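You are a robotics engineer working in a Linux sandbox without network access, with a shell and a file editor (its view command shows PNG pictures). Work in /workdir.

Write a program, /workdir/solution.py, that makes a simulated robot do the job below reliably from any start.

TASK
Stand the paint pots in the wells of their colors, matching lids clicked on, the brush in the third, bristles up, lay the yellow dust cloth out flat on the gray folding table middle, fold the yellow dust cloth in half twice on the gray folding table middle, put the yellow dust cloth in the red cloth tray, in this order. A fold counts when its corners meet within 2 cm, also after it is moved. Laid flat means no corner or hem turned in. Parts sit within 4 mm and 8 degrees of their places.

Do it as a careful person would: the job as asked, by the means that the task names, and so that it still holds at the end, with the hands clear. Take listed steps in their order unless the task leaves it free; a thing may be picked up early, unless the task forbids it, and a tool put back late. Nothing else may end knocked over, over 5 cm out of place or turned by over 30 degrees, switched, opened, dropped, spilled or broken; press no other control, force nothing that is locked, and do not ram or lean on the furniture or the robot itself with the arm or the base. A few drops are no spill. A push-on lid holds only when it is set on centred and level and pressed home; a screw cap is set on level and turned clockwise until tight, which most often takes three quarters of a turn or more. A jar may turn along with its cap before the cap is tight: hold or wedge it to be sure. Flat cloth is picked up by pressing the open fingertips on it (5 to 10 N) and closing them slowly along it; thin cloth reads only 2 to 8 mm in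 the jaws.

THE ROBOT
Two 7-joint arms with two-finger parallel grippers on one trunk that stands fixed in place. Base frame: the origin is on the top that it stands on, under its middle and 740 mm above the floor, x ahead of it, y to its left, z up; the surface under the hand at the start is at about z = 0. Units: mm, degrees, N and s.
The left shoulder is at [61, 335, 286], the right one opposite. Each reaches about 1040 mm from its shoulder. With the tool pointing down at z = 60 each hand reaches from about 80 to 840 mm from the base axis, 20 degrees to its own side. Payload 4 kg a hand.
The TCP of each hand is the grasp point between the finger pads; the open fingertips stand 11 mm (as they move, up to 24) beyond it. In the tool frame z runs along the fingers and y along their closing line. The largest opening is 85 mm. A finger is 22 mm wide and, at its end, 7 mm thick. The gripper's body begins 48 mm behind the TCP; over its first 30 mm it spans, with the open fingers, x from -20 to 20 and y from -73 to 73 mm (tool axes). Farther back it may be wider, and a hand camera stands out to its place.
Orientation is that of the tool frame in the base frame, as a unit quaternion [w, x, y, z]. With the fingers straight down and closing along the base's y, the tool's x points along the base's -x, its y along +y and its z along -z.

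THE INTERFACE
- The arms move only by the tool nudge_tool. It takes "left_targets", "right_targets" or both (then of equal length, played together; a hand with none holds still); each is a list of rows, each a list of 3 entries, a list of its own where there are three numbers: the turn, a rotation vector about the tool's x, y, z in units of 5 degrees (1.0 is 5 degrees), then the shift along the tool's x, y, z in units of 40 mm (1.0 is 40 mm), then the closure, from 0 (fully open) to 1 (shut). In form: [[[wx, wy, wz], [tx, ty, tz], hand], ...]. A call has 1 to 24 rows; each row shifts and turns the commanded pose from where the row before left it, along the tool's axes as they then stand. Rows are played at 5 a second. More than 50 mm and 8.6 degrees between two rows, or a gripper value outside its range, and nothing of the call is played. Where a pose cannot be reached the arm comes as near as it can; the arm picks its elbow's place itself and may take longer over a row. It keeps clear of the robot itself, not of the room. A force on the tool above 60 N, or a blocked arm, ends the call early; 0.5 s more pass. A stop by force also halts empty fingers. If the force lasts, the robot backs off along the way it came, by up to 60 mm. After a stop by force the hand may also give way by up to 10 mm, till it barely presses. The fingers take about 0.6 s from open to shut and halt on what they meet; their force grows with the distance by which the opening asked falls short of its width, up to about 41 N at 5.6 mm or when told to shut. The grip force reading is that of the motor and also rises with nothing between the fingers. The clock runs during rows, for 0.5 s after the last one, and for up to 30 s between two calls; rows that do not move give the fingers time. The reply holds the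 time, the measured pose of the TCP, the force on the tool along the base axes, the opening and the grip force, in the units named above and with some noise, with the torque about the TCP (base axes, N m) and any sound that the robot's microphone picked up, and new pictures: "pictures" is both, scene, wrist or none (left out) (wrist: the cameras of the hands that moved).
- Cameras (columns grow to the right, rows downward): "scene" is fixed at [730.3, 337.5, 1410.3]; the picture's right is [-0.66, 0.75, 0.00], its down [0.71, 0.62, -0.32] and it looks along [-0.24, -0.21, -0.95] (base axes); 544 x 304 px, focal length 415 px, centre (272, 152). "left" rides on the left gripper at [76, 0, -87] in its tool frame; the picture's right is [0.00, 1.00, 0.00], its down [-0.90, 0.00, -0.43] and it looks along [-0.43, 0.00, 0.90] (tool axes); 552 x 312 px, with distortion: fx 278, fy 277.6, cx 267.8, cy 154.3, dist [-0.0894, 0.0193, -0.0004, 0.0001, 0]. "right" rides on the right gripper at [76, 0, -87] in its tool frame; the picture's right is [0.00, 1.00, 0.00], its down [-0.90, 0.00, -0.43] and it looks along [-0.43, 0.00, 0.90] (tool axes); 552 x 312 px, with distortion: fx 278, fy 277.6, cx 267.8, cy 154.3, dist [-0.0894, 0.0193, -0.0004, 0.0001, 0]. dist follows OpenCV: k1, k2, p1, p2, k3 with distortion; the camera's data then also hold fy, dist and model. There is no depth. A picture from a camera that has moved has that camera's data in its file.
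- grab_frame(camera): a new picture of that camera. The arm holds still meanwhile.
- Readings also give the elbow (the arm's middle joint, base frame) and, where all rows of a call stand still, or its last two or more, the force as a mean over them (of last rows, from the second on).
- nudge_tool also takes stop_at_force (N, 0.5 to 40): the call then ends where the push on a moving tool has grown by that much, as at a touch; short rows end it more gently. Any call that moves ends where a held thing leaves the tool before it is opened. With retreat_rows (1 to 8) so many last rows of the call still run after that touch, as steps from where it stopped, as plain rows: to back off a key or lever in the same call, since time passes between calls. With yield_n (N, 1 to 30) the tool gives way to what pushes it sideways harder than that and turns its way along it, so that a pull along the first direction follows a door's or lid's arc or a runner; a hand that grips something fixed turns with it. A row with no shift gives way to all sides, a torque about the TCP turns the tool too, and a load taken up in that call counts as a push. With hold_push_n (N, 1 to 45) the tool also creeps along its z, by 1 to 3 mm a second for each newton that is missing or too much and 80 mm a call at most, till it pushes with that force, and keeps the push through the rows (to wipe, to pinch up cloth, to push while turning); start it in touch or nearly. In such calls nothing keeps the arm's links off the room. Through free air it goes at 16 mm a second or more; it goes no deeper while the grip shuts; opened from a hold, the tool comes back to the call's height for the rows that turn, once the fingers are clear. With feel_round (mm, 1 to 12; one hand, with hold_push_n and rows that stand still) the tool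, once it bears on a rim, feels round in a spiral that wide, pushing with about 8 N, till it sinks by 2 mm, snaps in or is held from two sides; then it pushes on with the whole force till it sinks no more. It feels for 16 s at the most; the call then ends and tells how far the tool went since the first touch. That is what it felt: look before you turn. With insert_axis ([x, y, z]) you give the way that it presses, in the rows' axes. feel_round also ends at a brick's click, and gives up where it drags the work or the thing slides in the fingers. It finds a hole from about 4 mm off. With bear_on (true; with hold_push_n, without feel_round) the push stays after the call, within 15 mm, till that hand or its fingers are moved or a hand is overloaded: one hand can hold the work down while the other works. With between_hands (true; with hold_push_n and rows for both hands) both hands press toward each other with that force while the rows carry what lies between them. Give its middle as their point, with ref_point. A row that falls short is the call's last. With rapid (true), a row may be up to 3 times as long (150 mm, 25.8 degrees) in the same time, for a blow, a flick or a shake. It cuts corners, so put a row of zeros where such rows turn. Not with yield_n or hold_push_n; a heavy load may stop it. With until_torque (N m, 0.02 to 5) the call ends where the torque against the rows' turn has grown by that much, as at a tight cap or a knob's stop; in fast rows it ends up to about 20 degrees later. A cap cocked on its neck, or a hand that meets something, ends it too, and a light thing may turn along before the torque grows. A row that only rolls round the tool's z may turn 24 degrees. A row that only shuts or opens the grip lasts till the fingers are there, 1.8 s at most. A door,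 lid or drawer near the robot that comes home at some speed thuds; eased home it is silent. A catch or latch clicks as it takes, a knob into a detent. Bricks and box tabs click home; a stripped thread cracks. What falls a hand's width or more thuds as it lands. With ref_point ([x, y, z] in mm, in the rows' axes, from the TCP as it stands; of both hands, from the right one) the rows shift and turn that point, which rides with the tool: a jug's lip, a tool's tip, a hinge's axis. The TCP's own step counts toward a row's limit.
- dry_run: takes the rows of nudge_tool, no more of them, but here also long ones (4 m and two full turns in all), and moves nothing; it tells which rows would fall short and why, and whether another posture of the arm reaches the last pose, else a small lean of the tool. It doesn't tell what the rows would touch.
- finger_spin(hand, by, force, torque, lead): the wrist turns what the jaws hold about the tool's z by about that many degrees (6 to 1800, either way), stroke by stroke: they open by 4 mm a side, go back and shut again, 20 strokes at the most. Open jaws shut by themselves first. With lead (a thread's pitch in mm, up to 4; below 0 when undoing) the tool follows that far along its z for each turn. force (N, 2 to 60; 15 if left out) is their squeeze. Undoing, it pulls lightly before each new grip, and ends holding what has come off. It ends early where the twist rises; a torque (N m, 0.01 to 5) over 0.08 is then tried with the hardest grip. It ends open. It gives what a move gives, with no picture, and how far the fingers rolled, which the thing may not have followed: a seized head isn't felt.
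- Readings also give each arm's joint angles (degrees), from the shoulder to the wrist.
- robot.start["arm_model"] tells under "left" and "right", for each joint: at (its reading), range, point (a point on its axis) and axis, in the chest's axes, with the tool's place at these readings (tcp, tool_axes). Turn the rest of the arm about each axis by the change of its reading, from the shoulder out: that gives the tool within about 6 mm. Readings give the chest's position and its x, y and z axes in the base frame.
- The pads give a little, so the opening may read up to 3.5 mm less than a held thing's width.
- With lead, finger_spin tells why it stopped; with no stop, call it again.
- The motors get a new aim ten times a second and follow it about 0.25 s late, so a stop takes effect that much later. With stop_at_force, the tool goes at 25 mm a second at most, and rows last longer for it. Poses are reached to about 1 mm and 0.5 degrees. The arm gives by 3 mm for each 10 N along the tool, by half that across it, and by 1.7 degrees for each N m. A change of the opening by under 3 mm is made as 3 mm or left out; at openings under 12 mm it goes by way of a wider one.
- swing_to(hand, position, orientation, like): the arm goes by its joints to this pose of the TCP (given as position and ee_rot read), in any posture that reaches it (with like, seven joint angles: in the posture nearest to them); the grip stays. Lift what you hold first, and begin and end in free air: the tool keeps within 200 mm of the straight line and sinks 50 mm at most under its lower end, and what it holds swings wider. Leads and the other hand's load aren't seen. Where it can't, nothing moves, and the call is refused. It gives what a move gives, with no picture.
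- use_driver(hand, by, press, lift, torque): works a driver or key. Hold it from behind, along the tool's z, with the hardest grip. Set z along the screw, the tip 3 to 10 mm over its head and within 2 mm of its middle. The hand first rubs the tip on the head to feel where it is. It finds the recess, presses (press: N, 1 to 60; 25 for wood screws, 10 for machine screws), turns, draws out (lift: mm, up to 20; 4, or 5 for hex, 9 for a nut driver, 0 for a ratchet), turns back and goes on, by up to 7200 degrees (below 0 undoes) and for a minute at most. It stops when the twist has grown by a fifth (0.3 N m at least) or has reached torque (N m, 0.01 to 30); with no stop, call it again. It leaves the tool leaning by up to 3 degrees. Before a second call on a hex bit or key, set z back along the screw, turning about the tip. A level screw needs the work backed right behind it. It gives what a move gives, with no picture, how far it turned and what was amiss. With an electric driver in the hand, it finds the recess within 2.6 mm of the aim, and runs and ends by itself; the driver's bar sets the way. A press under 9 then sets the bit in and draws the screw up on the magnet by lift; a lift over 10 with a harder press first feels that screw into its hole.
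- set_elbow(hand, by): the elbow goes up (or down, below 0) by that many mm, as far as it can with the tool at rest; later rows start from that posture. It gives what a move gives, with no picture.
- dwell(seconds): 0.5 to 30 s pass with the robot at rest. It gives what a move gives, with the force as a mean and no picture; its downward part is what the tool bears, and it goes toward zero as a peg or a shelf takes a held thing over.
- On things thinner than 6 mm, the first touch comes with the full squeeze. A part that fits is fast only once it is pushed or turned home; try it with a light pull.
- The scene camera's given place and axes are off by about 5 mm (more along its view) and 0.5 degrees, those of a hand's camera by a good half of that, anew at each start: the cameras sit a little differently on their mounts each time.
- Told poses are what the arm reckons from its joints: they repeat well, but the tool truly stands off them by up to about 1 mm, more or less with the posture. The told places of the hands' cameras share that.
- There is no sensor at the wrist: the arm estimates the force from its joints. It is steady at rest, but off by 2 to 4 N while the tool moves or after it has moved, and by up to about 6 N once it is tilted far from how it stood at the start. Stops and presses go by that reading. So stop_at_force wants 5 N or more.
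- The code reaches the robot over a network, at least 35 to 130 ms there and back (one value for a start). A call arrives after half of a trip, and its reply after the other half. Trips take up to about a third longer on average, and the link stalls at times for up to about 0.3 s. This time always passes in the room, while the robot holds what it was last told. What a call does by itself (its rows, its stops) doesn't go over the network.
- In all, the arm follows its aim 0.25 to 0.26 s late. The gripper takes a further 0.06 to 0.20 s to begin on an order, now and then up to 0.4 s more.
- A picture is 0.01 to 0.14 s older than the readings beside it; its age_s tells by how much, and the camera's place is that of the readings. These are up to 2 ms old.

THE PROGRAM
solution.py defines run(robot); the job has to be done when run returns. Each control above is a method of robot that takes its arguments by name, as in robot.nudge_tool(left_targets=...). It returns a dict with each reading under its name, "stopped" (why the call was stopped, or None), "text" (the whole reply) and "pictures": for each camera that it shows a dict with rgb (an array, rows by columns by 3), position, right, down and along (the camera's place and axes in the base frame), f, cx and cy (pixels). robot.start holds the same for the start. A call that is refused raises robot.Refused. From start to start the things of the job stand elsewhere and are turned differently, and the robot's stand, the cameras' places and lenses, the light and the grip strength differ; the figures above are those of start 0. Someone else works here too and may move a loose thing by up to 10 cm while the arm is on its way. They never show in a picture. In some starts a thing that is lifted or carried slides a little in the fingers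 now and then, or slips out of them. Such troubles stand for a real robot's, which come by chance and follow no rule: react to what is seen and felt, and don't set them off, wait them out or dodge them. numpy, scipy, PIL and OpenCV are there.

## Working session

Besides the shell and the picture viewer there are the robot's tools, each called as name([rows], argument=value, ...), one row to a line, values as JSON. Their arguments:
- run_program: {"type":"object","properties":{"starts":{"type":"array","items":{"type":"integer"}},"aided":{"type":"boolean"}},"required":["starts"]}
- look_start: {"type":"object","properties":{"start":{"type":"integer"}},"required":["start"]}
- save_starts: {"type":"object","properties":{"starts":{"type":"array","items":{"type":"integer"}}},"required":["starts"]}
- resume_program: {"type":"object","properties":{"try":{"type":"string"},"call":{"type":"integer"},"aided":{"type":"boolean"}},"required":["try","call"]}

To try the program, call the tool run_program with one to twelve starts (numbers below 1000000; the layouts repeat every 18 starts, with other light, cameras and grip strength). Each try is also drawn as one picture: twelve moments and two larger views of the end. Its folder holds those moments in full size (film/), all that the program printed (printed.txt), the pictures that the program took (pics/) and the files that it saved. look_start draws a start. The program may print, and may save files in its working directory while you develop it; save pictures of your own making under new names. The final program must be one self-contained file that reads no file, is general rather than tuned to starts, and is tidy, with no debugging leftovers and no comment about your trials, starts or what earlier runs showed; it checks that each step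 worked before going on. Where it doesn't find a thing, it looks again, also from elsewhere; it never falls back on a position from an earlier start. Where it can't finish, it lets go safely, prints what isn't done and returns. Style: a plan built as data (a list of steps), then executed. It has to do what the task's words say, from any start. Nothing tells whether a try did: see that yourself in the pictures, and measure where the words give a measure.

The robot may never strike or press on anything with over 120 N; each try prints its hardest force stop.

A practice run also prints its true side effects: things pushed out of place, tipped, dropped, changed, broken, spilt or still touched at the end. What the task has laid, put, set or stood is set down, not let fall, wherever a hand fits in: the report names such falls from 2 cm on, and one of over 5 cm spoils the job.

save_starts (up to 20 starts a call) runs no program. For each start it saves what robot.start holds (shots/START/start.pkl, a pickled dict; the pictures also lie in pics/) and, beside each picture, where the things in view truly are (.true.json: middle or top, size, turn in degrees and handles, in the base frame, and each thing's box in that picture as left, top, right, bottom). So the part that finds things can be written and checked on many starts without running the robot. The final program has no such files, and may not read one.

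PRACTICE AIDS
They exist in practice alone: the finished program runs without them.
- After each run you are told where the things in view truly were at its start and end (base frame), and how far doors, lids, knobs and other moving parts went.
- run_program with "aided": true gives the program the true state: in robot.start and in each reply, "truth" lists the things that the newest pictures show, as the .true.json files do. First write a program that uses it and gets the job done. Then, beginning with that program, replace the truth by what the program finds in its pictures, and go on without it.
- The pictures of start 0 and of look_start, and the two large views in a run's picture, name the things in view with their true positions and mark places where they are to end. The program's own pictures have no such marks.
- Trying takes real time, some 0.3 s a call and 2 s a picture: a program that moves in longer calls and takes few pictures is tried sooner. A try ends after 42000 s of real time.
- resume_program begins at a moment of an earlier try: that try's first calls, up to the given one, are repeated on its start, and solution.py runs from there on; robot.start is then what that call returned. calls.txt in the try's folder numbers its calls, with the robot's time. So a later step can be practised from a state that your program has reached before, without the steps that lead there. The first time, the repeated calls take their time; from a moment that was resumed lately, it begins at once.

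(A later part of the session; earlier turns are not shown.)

run_program(starts=[37,38,63,53,42,46,48,50,52,19,20,27], aided=true)

```text
start 37: the program ran to its end; ended at 302 s after 167 calls; force stops 0; side effects: none; picture: runs/021_start37/film.png
truly, at the start (base frame, mm): cream paint pot middle [561.0, 241.0, 25.0], turned -164.0 degrees; green paint pot middle [575.0, 332.0, 25.0], turned 8.0 degrees; stubby touch-up brush middle [436.0, 114.0, 46.0], turned 163.0 degrees; cream pot lid middle [421.0, 229.0, 7.0], turned 91.0 degrees; green pot lid middle [471.0, 317.0, 7.0], turned 130.0 degrees; yellow dust cloth middle [276.0, 95.0, 21.0], its own corners [[304.0, 162.0, 1.0], [173.0, 184.0, 11.0], [199.0, -11.0, 3.0], [414.0, 54.0, 1.0]], 32% lying open; gray folding table middle top [200.0, 100.0, 0.0], turned -180.0 degrees; red cloth tray inside top [490.0, -77.0, 4.0], turned 152.0 degrees; red cloth tray middle [490.0, -77.0, 15.0], turned 152.0 degrees; pot holder middle [600.0, 134.0, 11.0], turned -180.0 degrees
truly, at the end (base frame, mm): cream paint pot middle [561.0, 241.0, 25.0], turned -164.0 degrees; green paint pot middle [575.0, 332.0, 25.0], turned 8.0 degrees; stubby touch-up brush middle [436.0, 114.0, 46.0], turned 163.0 degrees; cream pot lid middle [465.0, 254.0, 7.0], turned 91.0 degrees; green pot lid middle [471.0, 317.0, 7.0], turned 130.0 degrees; yellow dust cloth middle [241.0, 78.0, 1.0], its own corners [[386.0, 242.0, 1.0], [121.0, 241.0, 1.0], [98.0, -88.0, 1.0], [358.0, -83.0, 26.0]], 100% lying open; gray folding table middle top [200.0, 100.0, 0.0], turned -180.0 degrees; red cloth tray inside top [490.0, -77.0, 4.0], turned 152.0 degrees; shop rag middle [474.0, -552.0, 143.0],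 its own corners [[371.0, -485.0, 143.0], [377.0, -623.0, 143.0], [573.0, -615.0, 143.0], [567.0, -478.0, 145.0]], 100% lying open; glue gun trigger middle [267.0, -644.0, 162.0], slid to -0.0 (shut 0.0, open 12.0); hot glue gun middle [284.0, -674.0, 162.0], turned 90.0 degrees; red cloth tray middle [490.0, -77.0, 15.0], turned 152.0 degrees
truly, parts that move: glue gun trigger slides from 0 (shut) to 12 (open) mm: -0 at the start, -0 to -0 on the way, -0 at the end
all done

start 38: the program ran to its end; ended at 329 s after 195 calls; force stops 0; side effects: none; picture: runs/021_start38/film.png
truly, at the start (base frame, mm): cream paint pot middle [397.0, 222.0, 25.0], turned -90.0 degrees; green paint pot middle [470.0, 255.0, 25.0], turned -31.0 degrees; stubby touch-up brush middle [395.0, 141.0, 46.0], turned -159.0 degrees; cream pot lid middle [440.0, 340.0, 7.0], turned 50.0 degrees; green pot lid middle [337.0, 314.0, 7.0], turned 76.0 degrees; yellow dust cloth middle [203.0, 98.0, 17.0], its own corners [[250.0, 155.0, 1.0], [116.0, 188.0, 1.0], [115.0, 32.0, 1.0], [340.0, 14.0, 15.0]], 36% lying open; gray folding table middle top [150.0, 100.0, 0.0], turned 180.0 degrees; red cloth tray inside top [497.0, -89.0, 4.0], turned -153.0 degrees; red cloth tray middle [497.0, -89.0, 15.0], turned -153.0 degrees; pot holder middle [550.0, 134.0, 11.0], turned 180.0 degrees
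truly, at the end (base frame, mm): cream paint pot middle [397.0, 222.0, 25.0], turned -90.0 degrees; green paint pot middle [470.0, 255.0, 25.0], turned -31.0 degrees; stubby touch-up brush middle [395.0, 141.0, 46.0], turned -159.0 degrees; cream pot lid middle [440.0, 340.0, 7.0], turned 50.0 degrees; green pot lid middle [337.0, 314.0, 7.0], turned 76.0 degrees; yellow dust cloth middle [216.0, 104.0, 1.0], its own corners [[249.0, 320.0, 1.0], [15.0, 175.0, 1.0], [186.0, -113.0, 1.0], [415.0, 32.0, 5.0]], 100% lying open; gray folding table middle top [150.0, 100.0, 0.0], turned 180.0 degrees; red cloth tray inside top [497.0, -89.0, 4.0], turned -153.0 degrees; shop rag middle [423.0, -552.0, 143.0], its own corners [[320.0, -485.0, 143.0], [326.0, -623.0, 143.0], [523.0, -615.0, 143.0], [517.0, -478.0, 145.0]], 100% lying open; glue gun trigger middle [217.0, -644.0, 162.0], slid to -0.0 (shut 0.0, open 12.0); red cloth tray middle [497.0, -89.0, 15.0], turned -153.0 degrees; hot glue gun middle [234.0, -674.0, 162.0], turned 90.0 degrees; glue gun cord middle [364.0, -754.0, 161.0]; glue gun plug middle [480.0, -790.0, 190.0], turned -90.0 degrees
truly, parts that move: glue gun trigger slides from 0 (shut) to 12 (open) mm: -0 at the start, -0 to -0 on the way, -0 at the end
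all done

start 63: the program ran to its end; ended at 331 s after 176 calls; force stops 0; side effects: touch cloth is still touched; picture: runs/021_start63/film.png
truly, at the start (base frame, mm): cream paint pot middle [346.0, 300.0, 25.0], turned 18.0 degrees; green paint pot middle [488.0, 218.0, 25.0], turned -117.0 degrees; stubby touch-up brush middle [405.0, 117.0, 46.0], turned -158.0 degrees; cream pot lid middle [540.0, 323.0, 7.0], turned -16.0 degrees; green pot lid middle [618.0, 198.0, 7.0], turned -72.0 degrees; yellow dust cloth middle [197.0, 23.0, 20.0], its own corners [[252.0, 67.0, 1.0], [127.0, 72.0, 1.0], [93.0, -15.0, 1.0], [295.0, -97.0, 1.0]], 32% lying open; gray folding table middle top [150.0, 50.0, 0.0], turned -180.0 degrees; red cloth tray inside top [550.0, -118.0, 4.0], turned 177.0 degrees; red cloth tray middle [550.0, -118.0, 15.0], turned 177.0 degrees; pot holder middle [550.0, 84.0, 11.0], turned -180.0 degrees
truly, at the end (base frame, mm): cream paint pot middle [346.0, 300.0, 25.0], turned 18.0 degrees; green paint pot middle [488.0, 218.0, 25.0], turned -117.0 degrees; stubby touch-up brush middle [405.0, 117.0, 46.0], turned -158.0 degrees; cream pot lid middle [540.0, 323.0, 7.0], turned -16.0 degrees; green pot lid middle [618.0, 198.0, 7.0], turned -72.0 degrees; yellow dust cloth middle [245.0, 26.0, 2.0], its own corners [[403.0, 148.0, 27.0], [159.0, 224.0, 1.0], [61.0, -90.0, 4.0], [324.0, -166.0, 1.0]], 97% lying open; gray folding table middle top [150.0, 50.0, 0.0], turned -180.0 degrees; red cloth tray inside top [550.0, -118.0, 4.0], turned 177.0 degrees; red cloth tray middle [550.0, -118.0, 15.0], turned 177.0 degrees; pot holder middle [550.0, 84.0, 11.0], turned -180.0 degrees; folded orange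 t-shirt middle [-336.0, 38.0, 29.0], turned -179.0 degrees; folded orange t-shirt middle [-343.0, 20.0, 9.0], turned 179.0 degrees; orange t-shirt middle [-297.0, -312.0, 44.0], its own corners (two of the hem, then the upper outer ends) [[-305.0, -218.0, 3.0], [-279.0, -322.0, 2.0], [-426.0, -231.0, 12.0], [-238.0, -243.0, 1.0]], the middle of its top edge [-329.0, -422.0, 5.0], 12% lying open
CAP

start 53: the program ran to its end; ended at 330 s after 176 calls; force stops 0; side effects: none; picture: runs/021_start53/film.png
truly, at the start (base frame, mm): cream paint pot middle [489.0, 181.0, 25.0], turned -178.0 degrees; green paint pot middle [454.0, 442.0, 25.0], turned 85.0 degrees; stubby touch-up brush middle [502.0, 97.0, 46.0], turned 153.0 degrees; cream pot lid middle [602.0, 351.0, 7.0], turned 41.0 degrees; green pot lid middle [513.0, 289.0, 7.0], turned 9.0 degrees; yellow dust cloth middle [216.0, 63.0, 19.0], its own corners [[274.0, 103.0, 1.0], [154.0, 156.0, 1.0], [104.0, 18.0, 3.0], [307.0, -66.0, 1.0]], 34% lying open; gray folding table middle top [250.0, 100.0, 0.0], turned -180.0 degrees; red cloth tray inside top [537.0, -73.0, 4.0], turned 155.0 degrees; red cloth tray middle [537.0, -73.0, 15.0], turned 155.0 degrees; pot holder middle [650.0, 134.0, 11.0], turned -180.0 degrees
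truly, at the end (base frame, mm): cream paint pot middle [489.0, 181.0, 25.0], turned -178.0 degrees; green paint pot middle [454.0, 442.0, 25.0], turned 85.0 degrees; stubby touch-up brush middle [502.0, 97.0, 46.0], turned 153.0 degrees; cream pot lid middle [602.0, 351.0, 7.0], turned 41.0 degrees; green pot lid middle [513.0, 289.0, 7.0], turned 9.0 degrees; yellow dust cloth middle [230.0, 64.0, 2.0], its own corners [[363.0, 166.0, 1.0], [102.0, 236.0, 1.0], [89.0, -101.0, 1.0], [362.0, -102.0, 1.0]], 94% lying open; gray folding table middle top [250.0, 100.0, 0.0], turned -180.0 degrees; red cloth tray inside top [537.0, -73.0, 4.0], turned 155.0 degrees; shop rag middle [524.0, -552.0, 143.0], its own corners [[421.0, -485.0, 143.0], [427.0, -623.0, 143.0], [623.0, -615.0, 143.0], [617.0, -478.0, 145.0]], 100% lying open; pot holder middle [650.0, 134.0, 11.0], turned -180.0 degrees; glue gun trigger middle [317.0, -644.0, 162.0], slid to -0.0 (shut 0.0, open 12.0); hot glue gun middle [334.0, -674.0, 162.0], turned 90.0 degrees; red cloth tray middle [537.0, -73.0, 15.0], turned 155.0 degrees
truly, parts that move: glue gun trigger slides from 0 (shut) to 12 (open) mm: -0 at the start, -0 to -0 on the way, -0 at the end
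CAP

start 42: the program ran to its end; ended at 331 s after 178 calls; force stops 0; side effects: none; picture: runs/021_start42/film.png
truly, at the start (base frame, mm): cream paint pot middle [600.0, 293.0, 25.0], turned -132.0 degrees; green paint pot middle [470.0, 296.0, 25.0], turned -156.0 degrees; stubby touch-up brush middle [472.0, 199.0, 46.0], turned 178.0 degrees; cream pot lid middle [378.0, 454.0, 7.0], turned -75.0 degrees; green pot lid middle [579.0, 429.0, 7.0], turned 68.0 degrees; yellow dust cloth middle [236.0, 91.0, 21.0], its own corners [[252.0, 144.0, 1.0], [121.0, 141.0, 23.0], [195.0, -2.0, 9.0], [375.0, 55.0, 3.0]], 28% lying open; red cloth tray inside top [567.0, -36.0, 4.0], turned 168.0 degrees; red cloth tray middle [567.0, -36.0, 15.0], turned 168.0 degrees; pot holder middle [600.0, 184.0, 11.0], turned 180.0 degrees
truly, at the end (base frame, mm): cream paint pot middle [600.0, 293.0, 25.0], turned -132.0 degrees; green paint pot middle [470.0, 296.0, 25.0], turned -156.0 degrees; stubby touch-up brush middle [472.0, 199.0, 46.0], turned 178.0 degrees; cream pot lid middle [378.0, 454.0, 7.0], turned -75.0 degrees; green pot lid middle [579.0, 429.0, 7.0], turned 68.0 degrees; yellow dust cloth middle [228.0, 91.0, 1.0], its own corners [[208.0, 307.0, 1.0], [60.0, 115.0, 1.0], [246.0, -127.0, 1.0], [443.0, 68.0, 1.0]], 100% lying open; gray folding table middle top [200.0, 150.0, 0.0], turned 180.0 degrees; red cloth tray inside top [567.0, -36.0, 4.0], turned 168.0 degrees; red cloth tray middle [567.0, -36.0, 15.0], turned 168.0 degrees; pot holder middle [600.0, 184.0, 11.0], turned 180.0 degrees
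truly, parts that move: glue gun trigger slides from 0 (shut) to 12 (open) mm: -0 at the start, -0 to -0 on the way, -0 at the end
CAP

start 46: the program ran to its end; ended at 323 s after 177 calls; force stops 0; side effects: none; picture: runs/021_start46/film.png
truly, at the start (base frame, mm): cream paint pot middle [742.0, 256.0, 25.0], turned 121.0 degrees; green paint pot middle [640.0, 369.0, 25.0], turned 179.0 degrees; stubby touch-up brush middle [531.0, 38.0, 46.0], turned 158.0 degrees; cream pot lid middle [381.0, 368.0, 7.0], turned -70.0 degrees; green pot lid middle [498.0, 163.0, 7.0], turned -157.0 degrees; yellow dust cloth middle [259.0, 56.0, 22.0], its own corners [[262.0, 132.0, 1.0], [138.0, 107.0, 14.0], [199.0, -33.0, 1.0], [410.0, 22.0, 1.0]], 32% lying open; red cloth tray inside top [580.0, -134.0, 4.0], turned -176.0 degrees; red cloth tray middle [580.0, -134.0, 15.0], turned -176.0 degrees; pot holder middle [650.0, 134.0, 11.0], turned 180.0 degrees
truly, at the end (base frame, mm): cream paint pot middle [742.0, 256.0, 25.0], turned 121.0 degrees; green paint pot middle [640.0, 369.0, 25.0], turned 179.0 degrees; stubby touch-up brush middle [531.0, 38.0, 46.0], turned 158.0 degrees; cream pot lid middle [381.0, 368.0, 7.0], turned -70.0 degrees; green pot lid middle [498.0, 163.0, 7.0], turned -157.0 degrees; yellow dust cloth middle [266.0, 99.0, 1.0], its own corners [[246.0, 315.0, 1.0], [56.0, 121.0, 1.0], [285.0, -118.0, 1.0], [482.0, 75.0, 1.0]], 100% lying open; gray folding table middle top [250.0, 100.0, 0.0], turned 180.0 degrees; red cloth tray inside top [580.0, -134.0, 4.0], turned -176.0 degrees; shop rag middle [523.0, -552.0, 143.0], its own corners [[420.0, -485.0, 143.0], [426.0, -623.0, 143.0], [623.0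, -615.0, 143.0], [617.0, -478.0, 145.0]], 100% lying open; glue gun trigger middle [317.0, -644.0, 162.0], slid to -0.0 (shut 0.0, open 12.0); hot glue gun middle [334.0, -674.0, 162.0], turned 90.0 degrees; red cloth tray middle [580.0, -134.0, 15.0], turned -176.0 degrees
truly, parts that move: glue gun trigger slides from 0 (shut) to 12 (open) mm: -0 at the start, -0 to -0 on the way, -0 at the end
all done

start 48: the program ran to its end; ended at 317 s after 180 calls; force stops 0; side effects: none; picture: runs/021_start48/film.png
truly, at the start (base frame, mm): cream paint pot middle [631.0, 234.0, 25.0], turned -31.0 degrees; green paint pot middle [548.0, 400.0, 25.0], turned 113.0 degrees; stubby touch-up brush middle [502.0, 121.0, 46.0], turned -142.0 degrees; cream pot lid middle [675.0, 363.0, 7.0], turned 12.0 degrees; green pot lid middle [458.0, 334.0, 7.0], turned 153.0 degrees; yellow dust cloth middle [278.0, 47.0, 18.0], its own corners [[327.0, 94.0, 1.0], [197.0, 115.0, 1.0], [180.0, -45.0, 2.0], [403.0, -5.0, 1.0]], 34% lying open; red cloth tray inside top [587.0, -51.0, 4.0], turned -162.0 degrees; red cloth tray middle [587.0, -51.0, 15.0], turned -162.0 degrees; pot holder middle [650.0, 134.0, 11.0], turned 180.0 degrees
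truly, at the end (base frame, mm): cream paint pot middle [631.0, 234.0, 25.0], turned -31.0 degrees; green paint pot middle [548.0, 400.0, 25.0], turned 113.0 degrees; stubby touch-up brush middle [502.0, 121.0, 46.0], turned -142.0 degrees; cream pot lid middle [675.0, 363.0, 7.0], turned 12.0 degrees; green pot lid middle [458.0, 334.0, 7.0], turned 153.0 degrees; yellow dust cloth middle [298.0, 44.0, 6.0], its own corners [[435.0, 119.0, 1.0], [188.0, 217.0, 14.0], [428.0, 34.0, 1.0], [258.0, -115.0, 9.0]], 53% lying open; gray folding table middle top [250.0, 100.0, 0.0], turned 180.0 degrees; red cloth tray inside top [587.0, -51.0, 4.0], turned -162.0 degrees; shop rag middle [523.0, -552.0, 143.0], its own corners [[420.0, -485.0, 143.0], [426.0, -623.0, 143.0], [623.0, -615.0, 143.0], [617.0, -478.0, 145.0]], 100% lying open; glue gun trigger middle [317.0, -644.0, 162.0], slid to -0.0 (shut 0.0, open 12.0); hot glue gun middle [334.0, -674.0, 162.0], turned 90.0 degrees; glue gun cord middle [464.0, -754.0, 161.0]; red cloth tray middle [587.0, -51.0, 15.0], turned -162.0 degrees
truly, parts that move: glue gun trigger slides from 0 (shut) to 12 (open) mm: -0 at the start, -0 to -0 on the way, -0 at the end
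all done

start 50: the program ran to its end; ended at 331 s after 181 calls; force stops 0; side effects: none; picture: runs/021_start50/film.png
truly, at the start (base frame, mm): cream paint pot middle [520.0, 325.0, 25.0], turned 148.0 degrees; green paint pot middle [612.0, 319.0, 25.0], turned 138.0 degrees; stubby touch-up brush middle [430.0, 184.0, 46.0], turned -152.0 degrees; cream pot lid middle [524.0, 227.0, 7.0], turned -108.0 degrees; green pot lid middle [449.0, 115.0, 7.0], turned -173.0 degrees; yellow dust cloth middle [222.0, 102.0, 22.0], its own corners [[286.0, 145.0, 1.0], [184.0, 219.0, 14.0], [129.0, 52.0, 12.0], [291.0, -36.0, 1.0]], 29% lying open; red cloth tray inside top [529.0, -94.0, 4.0], turned 144.0 degrees; red cloth tray middle [529.0, -94.0, 15.0], turned 144.0 degrees; pot holder middle [600.0, 134.0, 11.0], turned 180.0 degrees
truly, at the end (base frame, mm): cream paint pot middle [520.0, 325.0, 25.0], turned 148.0 degrees; green paint pot middle [612.0, 319.0, 25.0], turned 138.0 degrees; stubby touch-up brush middle [430.0, 184.0, 46.0], turned -152.0 degrees; cream pot lid middle [524.0, 227.0, 7.0], turned -108.0 degrees; green pot lid middle [449.0, 115.0, 7.0], turned -173.0 degrees; yellow dust cloth middle [224.0, 68.0, 1.0], its own corners [[361.0, 230.0, 1.0], [87.0, 235.0, 1.0], [85.0, -101.0, 1.0], [361.0, -96.0, 1.0]], 98% lying open; gray folding table middle top [200.0, 100.0, 0.0], turned 180.0 degrees; red cloth tray inside top [529.0, -94.0, 4.0], turned 144.0 degrees; shop rag middle [473.0, -552.0, 143.0], its own corners [[370.0, -485.0, 143.0], [376.0, -623.0, 143.0], [573.0, -615.0, 143.0], [567.0, -478.0, 145.0]], 100% lying open; glue gun trigger middle [267.0, -644.0, 162.0], slid to -0.0 (shut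 0.0, open 12.0); hot glue gun middle [284.0, -674.0, 162.0], turned 90.0 degrees; red cloth tray middle [529.0, -94.0, 15.0], turned 144.0 degrees; glue gun cord middle [414.0, -754.0, 161.0]
truly, parts that move: glue gun trigger slides from 0 (shut) to 12 (open) mm: -0 at the start, -0 to -0 on the way, -0 at the end
CAP

start 52: the program ran to its end; ended at 334 s after 173 calls; force stops 0; side effects: none; picture: runs/021_start52/film.png
truly, at the start (base frame, mm): cream paint pot middle [508.0, 444.0, 25.0], turned -137.0 degrees; green paint pot middle [653.0, 360.0, 25.0], turned -140.0 degrees; stubby touch-up brush middle [448.0, 133.0, 46.0], turned -179.0 degrees; cream pot lid middle [628.0, 248.0, 7.0], turned -55.0 degrees; green pot lid middle [432.0, 301.0, 7.0], turned -27.0 degrees; yellow dust cloth middle [199.0, 114.0, 21.0], its own corners [[241.0, 183.0, 1.0], [92.0, 144.0, 1.0], [144.0, 35.0, 2.0], [263.0, 131.0, 10.0]], 30% lying open; red cloth tray inside top [479.0, -101.0, 4.0], turned 164.0 degrees; red cloth tray middle [479.0, -101.0, 15.0], turned 164.0 degrees; pot holder middle [600.0, 134.0, 11.0], turned 180.0 degrees
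truly, at the end (base frame, mm): cream paint pot middle [508.0, 444.0, 25.0], turned -137.0 degrees; green paint pot middle [653.0, 360.0, 25.0], turned -140.0 degrees; stubby touch-up brush middle [448.0, 133.0, 46.0], turned -179.0 degrees; cream pot lid middle [628.0, 248.0, 7.0], turned -55.0 degrees; green pot lid middle [432.0, 301.0, 7.0], turned -27.0 degrees; yellow dust cloth middle [221.0, 95.0, 1.0], its own corners [[310.0, 286.0, 1.0], [43.0, 222.0, 1.0], [129.0, -104.0, 1.0], [386.0, -23.0, 1.0]], 100% lying open; gray folding table middle top [200.0, 100.0, 0.0], turned 180.0 degrees; red cloth tray inside top [481.0, -103.0, 4.0], turned 164.0 degrees; shop rag middle [473.0, -552.0, 143.0], its own corners [[370.0, -485.0, 143.0], [376.0, -623.0, 143.0], [573.0, -615.0, 143.0], [567.0, -478.0, 145.0]], 100% lying open; pot holder middle [600.0, 134.0, 11.0], turned 180.0 degrees; glue gun trigger middle [267.0, -644.0, 162.0], slid to -0.0 (shut 0.0, open 12.0); red cloth tray middle [481.0, -103.0, 15.0], turned 164.0 degrees; hot glue gun middle [284.0, -674.0, 162.0], turned 90.0 degrees
truly, parts that move: glue gun trigger slides from 0 (shut) to 12 (open) mm: -0 at the start, -0 to -0 on the way, -0 at the end
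CAP

start 19: the program ran to its end; ended at 328 s after 180 calls; force stops 0; side effects: none; picture: runs/021_start19/film.png
truly, at the start (base frame, mm): cream paint pot middle [561.0, 241.0, 25.0], turned -164.0 degrees; green paint pot middle [575.0, 332.0, 25.0], turned 8.0 degrees; stubby touch-up brush middle [436.0, 114.0, 46.0], turned 163.0 degrees; cream pot lid middle [421.0, 229.0, 7.0], turned 91.0 degrees; green pot lid middle [471.0, 317.0, 7.0], turned 130.0 degrees; yellow dust cloth middle [276.0, 95.0, 21.0], its own corners [[304.0, 162.0, 1.0], [173.0, 184.0, 11.0], [199.0, -11.0, 3.0], [414.0, 54.0, 1.0]], 32% lying open; gray folding table middle top [200.0, 100.0, 0.0], turned -180.0 degrees; red cloth tray inside top [490.0, -77.0, 4.0], turned 152.0 degrees; red cloth tray middle [490.0, -77.0, 15.0], turned 152.0 degrees; pot holder middle [600.0, 134.0, 11.0], turned -180.0 degrees
truly, at the end (base frame, mm): cream paint pot middle [561.0, 241.0, 25.0], turned -164.0 degrees; green paint pot middle [575.0, 332.0, 25.0], turned 8.0 degrees; stubby touch-up brush middle [436.0, 114.0, 46.0], turned 163.0 degrees; cream pot lid middle [421.0, 229.0, 7.0], turned 91.0 degrees; green pot lid middle [471.0, 317.0, 7.0], turned 130.0 degrees; yellow dust cloth middle [206.0, 95.0, 1.0], its own corners [[190.0, 311.0, 1.0], [-4.0, 119.0, 1.0], [222.0, -123.0, 1.0], [410.0, 65.0, 1.0]], 100% lying open; gray folding table middle top [200.0, 100.0, 0.0], turned -180.0 degrees; red cloth tray inside top [490.0, -77.0, 4.0], turned 152.0 degrees; shop rag middle [474.0, -552.0, 143.0], its own corners [[371.0, -485.0, 143.0], [377.0, -623.0, 143.0], [573.0, -615.0, 143.0], [567.0, -478.0, 145.0]], 100% lying open; glue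 gun trigger middle [267.0, -644.0, 162.0], slid to -0.0 (shut 0.0, open 12.0); hot glue gun middle [284.0, -674.0, 162.0], turned 90.0 degrees; red cloth tray middle [490.0, -77.0, 15.0], turned 152.0 degrees
truly, parts that move: glue gun trigger slides from 0 (shut) to 12 (open) mm: -0 at the start, -0 to -0 on the way, -0 at the end
all done

start 20: the program ran to its end; ended at 333 s after 176 calls; force stops 0; side effects: none; picture: runs/021_start20/film.png
truly, at the start (base frame, mm): cream paint pot middle [397.0, 222.0, 25.0], turned -90.0 degrees; green paint pot middle [470.0, 255.0, 25.0], turned -31.0 degrees; stubby touch-up brush middle [395.0, 141.0, 46.0], turned -159.0 degrees; cream pot lid middle [440.0, 340.0, 7.0], turned 50.0 degrees; green pot lid middle [337.0, 314.0, 7.0], turned 76.0 degrees; yellow dust cloth middle [203.0, 98.0, 17.0], its own corners [[250.0, 155.0, 1.0], [116.0, 188.0, 1.0], [115.0, 32.0, 1.0], [340.0, 14.0, 15.0]], 36% lying open; gray folding table middle top [150.0, 100.0, 0.0], turned 180.0 degrees; red cloth tray inside top [497.0, -89.0, 4.0], turned -153.0 degrees; red cloth tray middle [497.0, -89.0, 15.0], turned -153.0 degrees; pot holder middle [550.0, 134.0, 11.0], turned 180.0 degrees
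truly, at the end (base frame, mm): cream paint pot middle [397.0, 222.0, 25.0], turned -90.0 degrees; green paint pot middle [470.0, 255.0, 25.0], turned -31.0 degrees; stubby touch-up brush middle [395.0, 141.0, 46.0], turned -159.0 degrees; cream pot lid middle [440.0, 340.0, 7.0], turned 50.0 degrees; green pot lid middle [337.0, 314.0, 7.0], turned 76.0 degrees; yellow dust cloth middle [253.0, 99.0, 2.0], its own corners [[295.0, 305.0, 1.0], [52.0, 177.0, 1.0], [180.0, -44.0, 1.0], [438.0, 44.0, 1.0]], 92% lying open; gray folding table middle top [150.0, 100.0, 0.0], turned 180.0 degrees; red cloth tray inside top [497.0, -89.0, 4.0], turned -153.0 degrees; shop rag middle [423.0, -552.0, 143.0], its own corners [[320.0, -485.0, 143.0], [326.0, -623.0, 143.0], [523.0, -615.0, 143.0], [517.0, -478.0, 145.0]], 100% lying open; glue gun trigger middle [217.0, -644.0, 162.0], slid to -0.0 (shut 0.0, open 12.0); red cloth tray middle [497.0, -89.0, 15.0], turned -153.0 degrees; hot glue gun middle [234.0, -674.0, 162.0], turned 90.0 degrees; glue gun cord middle [364.0, -754.0, 161.0]; glue gun plug middle [480.0, -790.0, 190.0], turned -90.0 degrees
truly, parts that move: glue gun trigger slides from 0 (shut) to 12 (open) mm: -0 at the start, -0 to -0 on the way, -0 at the end
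CAP

start 27: the program ran to its end; ended at 318 s after 174 calls; force stops 0; side effects: none; picture: runs/021_start27/film.png
truly, at the start (base frame, mm): cream paint pot middle [346.0, 300.0, 25.0], turned 18.0 degrees; green paint pot middle [488.0, 218.0, 25.0], turned -117.0 degrees; stubby touch-up brush middle [405.0, 117.0, 46.0], turned -158.0 degrees; cream pot lid middle [540.0, 323.0, 7.0], turned -16.0 degrees; green pot lid middle [618.0, 198.0, 7.0], turned -72.0 degrees; yellow dust cloth middle [197.0, 23.0, 20.0], its own corners [[252.0, 67.0, 1.0], [127.0, 72.0, 1.0], [93.0, -15.0, 1.0], [295.0, -97.0, 1.0]], 32% lying open; gray folding table middle top [150.0, 50.0, 0.0], turned 180.0 degrees; red cloth tray inside top [550.0, -118.0, 4.0], turned 177.0 degrees; red cloth tray middle [550.0, -118.0, 15.0], turned 177.0 degrees; pot holder middle [550.0, 84.0, 11.0], turned 180.0 degrees
truly, at the end (base frame, mm): cream paint pot middle [346.0, 300.0, 25.0], turned 18.0 degrees; green paint pot middle [488.0, 218.0, 25.0], turned -117.0 degrees; stubby touch-up brush middle [389.0, 189.0, 11.0], turned -18.0 degrees; cream pot lid middle [540.0, 323.0, 7.0], turned -16.0 degrees; green pot lid middle [618.0, 198.0, 7.0], turned -72.0 degrees; yellow dust cloth middle [233.0, 47.0, 2.0], its own corners [[255.0, -163.0, 1.0], [443.0, 31.0, 1.0], [199.0, 254.0, 1.0], [18.0, 53.0, 1.0]], 98% lying open; gray folding table middle top [150.0, 50.0, 0.0], turned 180.0 degrees; red cloth tray inside top [550.0, -118.0, 4.0], turned 177.0 degrees; shop rag middle [423.0, -602.0, 143.0], its own corners [[320.0, -535.0, 143.0], [326.0, -673.0, 143.0], [523.0, -665.0, 143.0], [517.0, -528.0, 145.0]], 100% lying open; red cloth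 tray middle [550.0, -118.0, 15.0], turned 177.0 degrees; glue gun trigger middle [217.0, -694.0, 162.0], slid to -0.0 (shut 0.0, open 12.0); hot glue gun middle [234.0, -724.0, 162.0], turned 90.0 degrees
truly, parts that move: glue gun trigger slides from 0 (shut) to 12 (open) mm: -0 at the start, -0 to -0 on the way, -0 at the end
all done
```

```bash
cd /workdir; for s in 37 53 48 19 38 42 50 20 63 46 52 27; do echo "== $s $(grep VARIANT runs/021_start$s/log.txt)"; grep -E "^(EV|TAUT|PRINT|CRASH)" runs/021_start$s/log.txt | awk '/^TAUT/{t=t" "$2":"$4; next} {if(t!=""){print "      taut"t; t=""} print}' | grep -v " glide " | sed 's/^EV //; s/ pinch / /' | sed -E 's/( c-?[0-9]+) \|.*/\1/' | cut -c1-150; done
```

```text
== 37 VARIANT lean 0
45 see share 0.31 sides 165 worst 66 | n7 open 0.32 top 73 z [1,11,3,1] 03:154 12:197 01:133 23:225 02:202 13:274
68 [2.3 2.7] rl o40 2@33 3@34 span 243 cost 11 at [210 100] c-45
      taut 243:-0.2 247:1.1 251:2.4 255:4.9 259:8.1
114 see share 0.93 sides 38 worst 13 | n12 open 0.93 top 18 z [1,1,1,1] 03:269 12:330 01:269 23:270
132 [3.  2.3] rl o40 2@35 3@9 span 243 cost 7 at [210 100] c-45
      taut 243:0.1 247:0.0 251:0.7 255:0.7 259:1.4 263:3.0 267:3.6 271:3.8
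172 see share 0.97 sides 26 worst 6 | n17 open 0.97 top 17 z [1,1,1,1] 03:288 12:333 01:270 23:259
195 [2.3 2.7] lr o40 0@34 1@34 span 243 cost 7 at [230  70] c90
      taut 243:0.5 247:3.0 251:4.8 255:8.6
233 see share 1.01 sides 8 worst 6 | n22 open 1.0 top 30 z [1,1,1,30] 03:322 12:337 01:272 23:266
257 [2.3 2.7] lr o40 0@34 1@34 span 243 cost 6 at [230  70] c90
      taut 243:-0.5 247:0.4 251:0.3 255:0.6 259:0.7 263:3.0 267:5.2 271:8.7
296 see share 0.99 sides 8 worst 11 | n26 open 1.0 top 26 z [1,1,1,26] 03:327 12:330 01:265 23:261
302 see share 0.99 sides 9 worst 11 | n28 open 1.0 top 26 z [1,1,1,26] 03:327 12:330 01:265 23:261
PRINT all done
== 53 VARIANT lean 0
41 see share 0.33 sides 134 worst 74 | n7 open 0.34 top 69 z [1,1,3,1] 03:172 12:147 01:131 23:220 02:190 13:270
63 [2.7 2.4] lr o40 2@34 3@34 span 243 cost 5 at [230 100] c-60
      taut 243:-0.7 247:-1.1 251:1.8 255:3.8 259:7.8
102 see share 0.98 sides 15 worst 5 | n11 open 0.99 top 14 z [1,1,1,1] 03:334 12:316 01:274 23:274
124 [2.4 3.2] rl o40 2@36 3@34 span 243 cost 2 at [230 100] c-45
      taut 243:1.1 247:1.4 251:2.3 255:3.2 259:4.8 263:4.1 267:4.4 271:6.6
169 see share 1.00 sides 6 worst 5 | n16 open 1.0 top 7 z [1,1,1,1] 03:332 12:330 01:274 23:272
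188 [3.2 2.7] rl o40 2@35 3@34 span 243 cost 1 at [230 100] c-45
      taut 243:1.1 247:1.3 251:1.1 255:2.2 259:3.5 263:4.4 267:4.4 271:3.6
224 see share 0.99 sides 10 worst 5 | n20 open 1.0 top 12 z [1,1,1,1] 03:334 12:322 01:273 23:275
246 [2.7 2.4] rl o40 2@35 3@35 span 243 cost 1 at [230 100] c-45
      taut 243:0.9 247:0.4 251:1.0 255:2.3 259:4.5 263:6.3
281 see share 0.99 sides 15 worst 7 | n25 open 0.99 top 12 z [1,1,1,1] 03:327 12:333 01:273 23:269
304 [2.4 2.4] lr o40 0@36 1@33 span 243 cost 8 at [230  70] c90
      taut 243:3.4 247:6.4
CAP
== 48 VARIANT lean 0
41 see share 0.33 sides 186 worst 67 | n7 open 0.34 top 61 z [1,1,2,1] 03:125 12:161 01:132 23:227 02:202 13:238
62 [3.2 2.4] rl o40 2@32 3@35 span 243 cost 1 at [228  98] c-45
      taut 243:0.5 247:2.1 251:4.3 255:5.3 259:4.1 263:5.0 267:4.9 271:4.8
left the tool glide<g<spread
105 see share 0.43 sides 171 worst 57 | n12 open 0.44 top 45 z [1,1,17,7] 03:302 12:140 01:113 23:223 02:87 13:283
127 [3.6 4.4] rl o40 3@35 2@31 span 243 cost 2 at [228  98] c-45
      taut 243:6.0 247:9.0
159 see share 0.43 sides 346 worst 66 | n17 open 0.45 top 39 z [1,5,1,4] 03:300 12:272 01:237 23:219 02:94 13:336
173 [2.4 4.4] rl o40 3@31 2@35 span 243 cost 2 at [228  98] c-45
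      taut 219:-0.9 223:1.4 227:3.4 231:5.2 235:9.2
209 see share 0.49 sides 317 worst 41 | n22 open 0.5 top 34 z [1,9,1,4] 03:323 12:300 01:258 23:243 02:97 13:362
228 [2.  5.2] rl o40 3@45 2@35 span 191 cost 2 at [228  68] c-45
      taut 191:-0.3 195:-0.4 199:-0.4 203:-0.3 207:-0.0 211:-0.0 215:1.3 219:3.2
263 see share 0.50 sides 250 worst 27 | n26 open 0.52 top 33 z [1,14,1,1] 03:290 12:305 01:261 23:218 02:99 13:321
283 [3.6 4. ] rl o40 3@22 2@35 span 191 cost 1 at [228  68] c-45
      taut 191:1.1 195:4.6 199:8.6
314 see share 0.52 sides 255 worst 17 | n31 open 0.53 top 32 z [1,14,1,9] 03:294 12:302 01:266 23:226 02:85 13:339
317 see share 0.52 sides 249 worst 16 | n32 open 0.53 top 32 z [1,14,1,9] 03:294 12:302 01:266 23:226 02:85 13:339
PRINT all done
== 19 VARIANT lean 0
44 see share 0.31 sides 165 worst 68 | n7 open 0.32 top 73 z [1,11,3,1] 03:154 12:197 01:133 23:225 02:202 13:274
68 [2.8 2.4] rl o40 2@34 3@35 span 243 cost 12 at [210 100] c-45
      taut 243:0.2 247:0.5 251:2.0 255:3.7 259:7.9
112 see share 0.98 sides 10 worst 5 | n11 open 0.99 top 12 z [1,1,1,1] 03:326 12:324 01:269 23:273
129 [2.4 0.8] rl o40 2@35 3@36 span 243 cost 8 at [210 100] c-45
134 put_back  
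148 see share 0.94 sides 25 worst 10 | n15 open 0.95 top 17 z [1,1,1,1] 03:324 12:307 01:271 23:270
164 [2.8 2.8] rl o40 2@36 3@37 span 243 cost 8 at [210 100] c-45
      taut 243:-0.4 247:0.2 251:0.2 255:0.1 259:2.3 263:5.1 267:10.5
202 see share 0.99 sides 10 worst 5 | n20 open 1.0 top 9 z [1,1,1,1] 03:330 12:328 01:272 23:269
222 [2.8 2.8] rl o40 2@34 3@36 span 243 cost 8 at [210 100] c-45
      taut 243:-0.9 247:-0.7 251:-0.5 255:1.7 259:4.5 263:7.0
262 see share 1.00 sides 9 worst 4 | n25 open 1.0 top 12 z [1,1,1,1] 03:337 12:322 01:273 23:273
284 [2.8 2.8] rl o40 2@35 3@36 span 243 cost 8 at [210 100] c-45
      taut 243:-0.9 247:0.7 251:0.5 255:2.1 259:4.4 263:7.0
323 see share 0.99 sides 14 worst 6 | n30 open 1.0 top 9 z [1,1,1,1] 03:330 12:331 01:273 23:266
328 see share 0.99 sides 13 worst 7 | n32 open 1.0 top 9 z [1,1,1,1] 03:330 12:331 01:273 23:266
PRINT all done
== 38 VARIANT lean 14
40 see share 0.35 sides 117 worst 127 | n7 open 0.36 top 57 z [1,1,1,15] 03:168 12:156 01:138 23:226 02:183 13:284
61 [3.  2.2] rl o40 2@35 3@28 span 243 cost 7 at [230 102] c-60
      taut 243:0.9 247:0.8 251:0.7 255:0.9 259:2.8 263:4.2 267:9.3
104 see share 1.01 sides 11 worst 4 | n12 open 1.0 top 6 z [1,1,1,1] 03:334 12:332 01:270 23:278
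120 [3. 3.] rl o40 2@35 3@35 span 243 cost 5 at [230 102] c-60
      taut 243:2.0 247:1.7 251:1.0 255:0.9 259:1.5 263:3.6 267:7.1
155 see share 1.00 sides 10 worst 5 | n16 open 1.0 top 12 z [1,1,1,1] 03:336 12:322 01:272 23:275
176 [2.2 3. ] lr o40 0@33 1@33 span 243 cost 7 at [210 132] c120
      taut 243:0.7 247:1.4 251:2.6 255:4.2 259:6.4
216 see share 1.00 sides 6 worst 7 | n21 open 1.0 top 6 z [1,1,1,1] 03:333 12:332 01:272 23:273
231 [2.2 2.2] rl o40 2@35 3@34 span 243 cost 7 at [230 102] c-60
      taut 243:-0.3 247:-0.2 251:-0.1 255:1.1 259:3.0 263:4.7 267:9.0
267 see share 0.99 sides 12 worst 6 | n26 open 0.99 top 10 z [1,1,1,1] 03:325 12:336 01:275 23:269
285 [3.  1.9] rl o40 2@35 3@34 span 243 cost 5 at [230 102] c-60
      taut 243:-0.4 247:-0.2 251:0.3 255:2.3 259:3.3 263:5.2 267:6.5
324 see share 1.01 sides 7 worst 4 | n31 open 1.0 top 9 z [1,1,1,5] 03:332 12:335 01:275 23:271
329 see share 1.00 sides 8 worst 5 | n33 open 1.0 top 9 z [1,1,1,5] 03:332 12:335 01:275 23:271
PRINT all done
== 42 VARIANT lean 14
45 see share 0.26 sides 133 worst 76 | n7 open 0.28 top 68 z [1,23,9,3] 03:152 12:162 01:133 23:189 02:157 13:269
69 [2.3 2.8] rl o40 2@31 3@32 span 243 cost 4 at [230  90] c-45
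      taut 243:8.1
106 see share 0.94 sides 21 worst 32 | n12 open 0.94 top 17 z [1,1,1,1] 03:335 12:265 01:238 23:274
124 [2.8 2.8] rl o40 2@32 3@34 span 243 cost 3 at [230  90] c-45
      taut 243:-1.0 247:0.7 251:1.3 255:1.3 259:3.5 263:6.7
160 see share 0.97 sides 10 worst 31 | n17 open 0.97 top 17 z [1,1,1,1] 03:333 12:288 01:239 23:270
182 [2.3 2.8] rl o40 2@33 3@35 span 243 cost 3 at [230  90] c-45
      taut 243:0.3 247:-0.3 251:0.5 255:1.6 259:3.9 263:5.3 267:5.5 271:8.0
225 see share 0.99 sides 6 worst 25 | n22 open 0.99 top 7 z [1,1,1,1] 03:332 12:304 01:241 23:273
246 [2.8 2.3] rl o40 2@32 3@35 span 243 cost 3 at [230  90] c-45
      taut 243:-0.8 247:-0.8 251:-0.1 255:1.0 259:3.1 263:5.1 267:8.8
285 see share 1.00 sides 9 worst 23 | n26 open 1.0 top 6 z [1,1,1,1] 03:336 12:306 01:242 23:276
305 [2.3 2.8] rl o40 2@32 3@34 span 243 cost 3 at [230  90] c-45
      taut 243:0.0 247:-0.7 251:-0.1 255:2.8 259:4.5 263:8.3
CAP
== 50 VARIANT lean 14
40 see share 0.28 sides 174 worst 42 | n7 open 0.29 top 71 z [1,14,12,1] 03:181 12:176 01:127 23:185 02:183 13:277
58 [0.  4.4] rl o40 3@32 0@49 span 191 cost 6 at [230 100] c-60
63 put_back  
75 see share 0.35 sides 134 worst 42 | n10 open 0.36 top 51 z [1,1,2,1] 03:208 12:148 01:151 23:214 02:213 13:287
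102 [2.9 2.4] rl o40 2@34 3@34 span 243 cost 4 at [230 100] c-60
      taut 243:0.2 247:0.7 251:2.7 255:4.3 259:5.7 263:6.2
141 see share 1.00 sides 10 worst 4 | n14 open 1.0 top 6 z [1,1,1,2] 03:334 12:332 01:270 23:274
160 [2.4 2.4] rl o40 2@34 3@34 span 243 cost 3 at [230 100] c-60
      taut 243:0.4 247:0.9 251:0.8 255:0.6 259:1.5 263:4.3 267:8.7
198 see share 1.00 sides 10 worst 7 | n19 open 0.99 top 10 z [1,1,1,1] 03:327 12:332 01:272 23:274
219 [2.9 3.3] lr o40 0@34 1@34 span 243 cost 5 at [210 130] c120
      taut 243:0.5 247:1.7 251:3.5 255:4.5 259:8.1
257 see share 1.00 sides 10 worst 6 | n24 open 1.0 top 10 z [1,1,1,1] 03:323 12:334 01:274 23:274
285 [2.4 2.9] lr o40 0@33 1@34 span 243 cost 7 at [230  70] c90
      taut 243:0.9 247:2.0 251:3.9 255:6.8
330 see share 1.00 sides 11 worst 4 | n29 open 0.98 top 11 z [1,1,1,1] 03:326 12:336 01:274 23:276
CAP
== 20 VARIANT lean 14
45 see share 0.35 sides 116 worst 124 | n7 open 0.36 top 57 z [1,1,1,15] 03:168 12:156 01:138 23:226 02:183 13:284
63 [2.7 2.7] lr o40 2@33 3@27 span 243 cost 6 at [230 102] c-60
      taut 243:1.1 247:2.5 251:4.7 255:8.6
107 see share 0.98 sides 14 worst 4 | n11 open 0.99 top 14 z [1,1,1,1] 03:336 12:319 01:271 23:274
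126 [2.7 2.3] rl o40 2@31 3@32 span 243 cost 5 at [230 102] c-60
      taut 243:-0.5 247:0.6 251:0.8 255:1.7 259:4.7 263:7.0
160 see share 1.00 sides 12 worst 4 | n15 open 1.0 top 7 z [1,1,1,1] 03:335 12:329 01:271 23:278
180 [2.7 2.7] lr o40 0@39 1@36 span 243 cost 6 at [210 132] c120
      taut 243:0.1 247:2.2 251:4.9 255:7.7
218 see share 1.00 sides 7 worst 5 | n20 open 1.0 top 8 z [1,1,1,1] 03:331 12:336 01:273 23:278
238 [3.1 3.1] lr o40 0@41 1@38 span 243 cost 8 at [210 132] c120
      taut 243:1.2 247:1.9 251:4.1 255:4.8 259:4.2 263:6.6
278 see share 0.94 sides 30 worst 6 | n24 open 0.95 top 14 z [1,1,1,1] 03:286 12:302 01:274 23:279
297 [2.7 2.7] rl o40 2@15 3@23 span 243 cost 5 at [230 102] c-60
      taut 243:-0.9 247:0.0 251:0.4 255:3.2 259:4.9 263:5.8 267:5.3 271:3.9
CAP
== 63 VARIANT lean 28
44 see share 0.31 sides 153 worst 67 | n7 open 0.32 top 67 z [1,1,1,1] 03:170 12:93 01:125 23:218 02:179 13:238
71 [2.8 2.4] rl o40 2@33 3@33 span 243 cost 12 at [230  50] c-75
      taut 243:0.7 247:0.7 251:2.9 255:5.0 259:7.5
110 see share 1.00 sides 10 worst 5 | n11 open 1.0 top 6 z [1,1,3,1] 03:334 12:326 01:272 23:275
128 [2.8 2.4] lr o40 2@32 3@34 span 243 cost 9 at [250  20] c-105
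      taut 243:-0.3 247:0.1 251:0.6 255:1.4 259:2.5 263:4.0 267:6.6
160 see share 0.99 sides 8 worst 12 | n15 open 0.98 top 43 z [43,1,1,1] 03:328 12:327 01:248 23:276
182 [2.8 2.8] lr o40 2@34 3@34 span 243 cost 8 at [230  80] c-60
      taut 243:0.3 247:0.1 251:0.2 255:1.9 259:4.3 263:6.4
221 see share 1.01 sides 8 worst 4 | n20 open 1.0 top 6 z [1,1,1,1] 03:335 12:333 01:272 23:276
244 [2.4 2.8] lr o40 0@35 1@34 span 243 cost 9 at [210 110] c120
      taut 243:0.4 247:1.7 251:3.5 255:6.2
279 see share 1.00 sides 8 worst 6 | n25 open 1.0 top 8 z [1,1,1,1] 03:330 12:336 01:272 23:274
304 [2.8 2.8] lr o40 2@34 3@34 span 243 cost 7 at [250  20] c-105
      taut 243:-1.4 247:-1.2 251:-0.3 255:0.0 259:2.3 263:3.8 267:9.0
CAP
== 46 VARIANT lean 28
43 see share 0.31 sides 109 worst 117 | n7 open 0.32 top 70 z [1,14,1,1] 03:184 12:153 01:127 23:218 02:177 13:285
65 [2.9 2.9] rl o40 2@32 3@32 span 243 cost 1 at [250 100] c-45
      taut 243:3.0 247:3.2 251:3.6 255:5.3 259:10.6
111 see share 1.01 sides 11 worst 4 | n12 open 1.0 top 6 z [1,1,1,1] 03:336 12:332 01:268 23:275
131 [2.9 2.9] rl o40 2@32 3@32 span 243 cost 1 at [270 100] c-45
      taut 243:0.6 247:1.0 251:2.4 255:3.2 259:2.7 263:4.8 267:6.4
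175 see share 1.01 sides 11 worst 4 | n17 open 1.0 top 7 z [1,1,1,1] 03:335 12:331 01:271 23:276
196 [2.9 2.9] rl o40 2@32 3@33 span 243 cost 1 at [270 100] c-45
      taut 243:-0.0 247:1.5 251:1.7 255:1.6 259:3.8 263:5.6 267:9.0
236 see share 1.01 sides 7 worst 4 | n22 open 1.0 top 6 z [1,1,1,1] 03:338 12:332 01:272 23:274
258 [2.9 2.9] rl o40 2@31 3@34 span 243 cost 1 at [270 100] c-45
      taut 243:-0.4 247:1.0 251:2.0 255:1.4 259:3.0 263:4.7 267:8.3
315 see share 1.01 sides 9 worst 5 | n27 open 1.0 top 6 z [1,1,1,1] 03:337 12:331 01:272 23:276
323 see share 1.01 sides 8 worst 5 | n30 open 1.0 top 6 z [1,1,1,1] 03:337 12:331 01:272 23:276
PRINT all done
== 52 VARIANT lean 28
39 see share 0.27 sides 154 worst 79 | n7 open 0.3 top 63 z [1,1,2,10] 03:57
64 [2.8 1.6] rl o40 2@33 3@21 span 243 cost 7 at [250 100] c-60
69 put_back  
82 see share 0.32 sides 100 worst 93 | n10 open 0.35 top 59 z [1,1,1,13] 03:132 12:120 01:147 23:218 02:183 13:250
107 [2.4 2.4] rl o40 2@33 3@27 span 243 cost 5 at [250 100] c-60
      taut 243:1.0 247:0.9 251:2.5 255:3.9 259:10.3
164 see share 0.97 sides 33 worst 17 | n14 open 0.98 top 16 z [1,1,1,7] 03:324 12:333 01:268 23:271
183 [2.8 2.8] lr o40 0@34 1@34 span 243 cost 5 at [230 100] c105
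      taut 243:-1.0 247:0.1 251:3.0 255:5.6 259:7.6
223 see share 0.99 sides 9 worst 13 | n19 open 0.98 top 21 z [1,1,1,1] 03:316 12:334 01:271 23:262
245 [2.8 2.8] lr o40 0@34 1@35 span 243 cost 7 at [230 100] c105
      taut 243:-0.6 247:0.3 251:1.1 255:2.8 259:4.1 263:6.7
285 see share 1.01 sides 5 worst 8 | n24 open 1.0 top 31 z [1,1,1,31] 03:323 12:336 01:276 23:261
304 [2.8 2.4] lr o40 0@34 1@34 span 243 cost 6 at [230 100] c105
      taut 243:-0.3 247:0.9 251:1.4 255:3.0 259:4.2 263:6.2
CAP
== 27 VARIANT lean 28
41 see share 0.31 sides 153 worst 65 | n7 open 0.32 top 67 z [1,1,1,1] 03:170 12:93 01:125 23:218 02:179 13:238
58 [2.9 2.9] lr o40 2@33 3@34 span 243 cost 12 at [250  20] c-105
      taut 243:-0.4 247:-0.1 251:0.7 255:2.3 259:4.4 263:5.5 267:5.6 271:5.4
left the tool glide<g<spread
left the tool set_down<spread<lays
99 see share 0.41 sides 201 worst 39 | n11 open 0.4 top 44 z [4,1,1,1] 01:23
120 [2.3 2.3] lr o40 2@38 3@33 span 243 cost 9 at [210 140] c120
      taut 243:0.5 247:1.2 251:0.7 255:0.3 259:1.3 263:1.6 267:1.9 271:2.2
164 see share 0.88 sides 81 worst 17 | n16 open 0.87 top 24 z [1,23,1,1] 03:335 12:216 01:267 23:269
215 [2.3 2.3] lr o40 2@7 3@34 span 243 cost 12 at [230  80] c105
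      taut 243:0.6 247:1.6 251:3.7 255:5.1 259:7.6
257 see share 0.92 sides 36 worst 14 | n21 open 0.91 top 17 z [1,1,1,1] 03:320 12:281 01:275 23:263
279 [2.3 2.3] rl o40 0@33 1@34 span 243 cost 8 at [230  50] c-45
      taut 243:1.1 247:1.3 251:1.3 255:3.7 259:6.3
313 see share 0.98 sides 15 worst 9 | n26 open 0.98 top 12 z [1,1,1,1] 03:321 12:331 01:270 23:270
318 see share 0.98 sides 16 worst 10 | n28 open 0.98 top 12 z [1,1,1,1] 03:321 12:331 01:270 23:270
PRINT all done
```

```bash
cd /workdir && python3 t_seq.py 021 240 1.3 5 37:12,17,22 53:11,25 19:11 38:16,26 42:12,26 20:11,24 63:15 52:14,19,24 27:16,21 50:24 46:22
```

```text
(no output)
```

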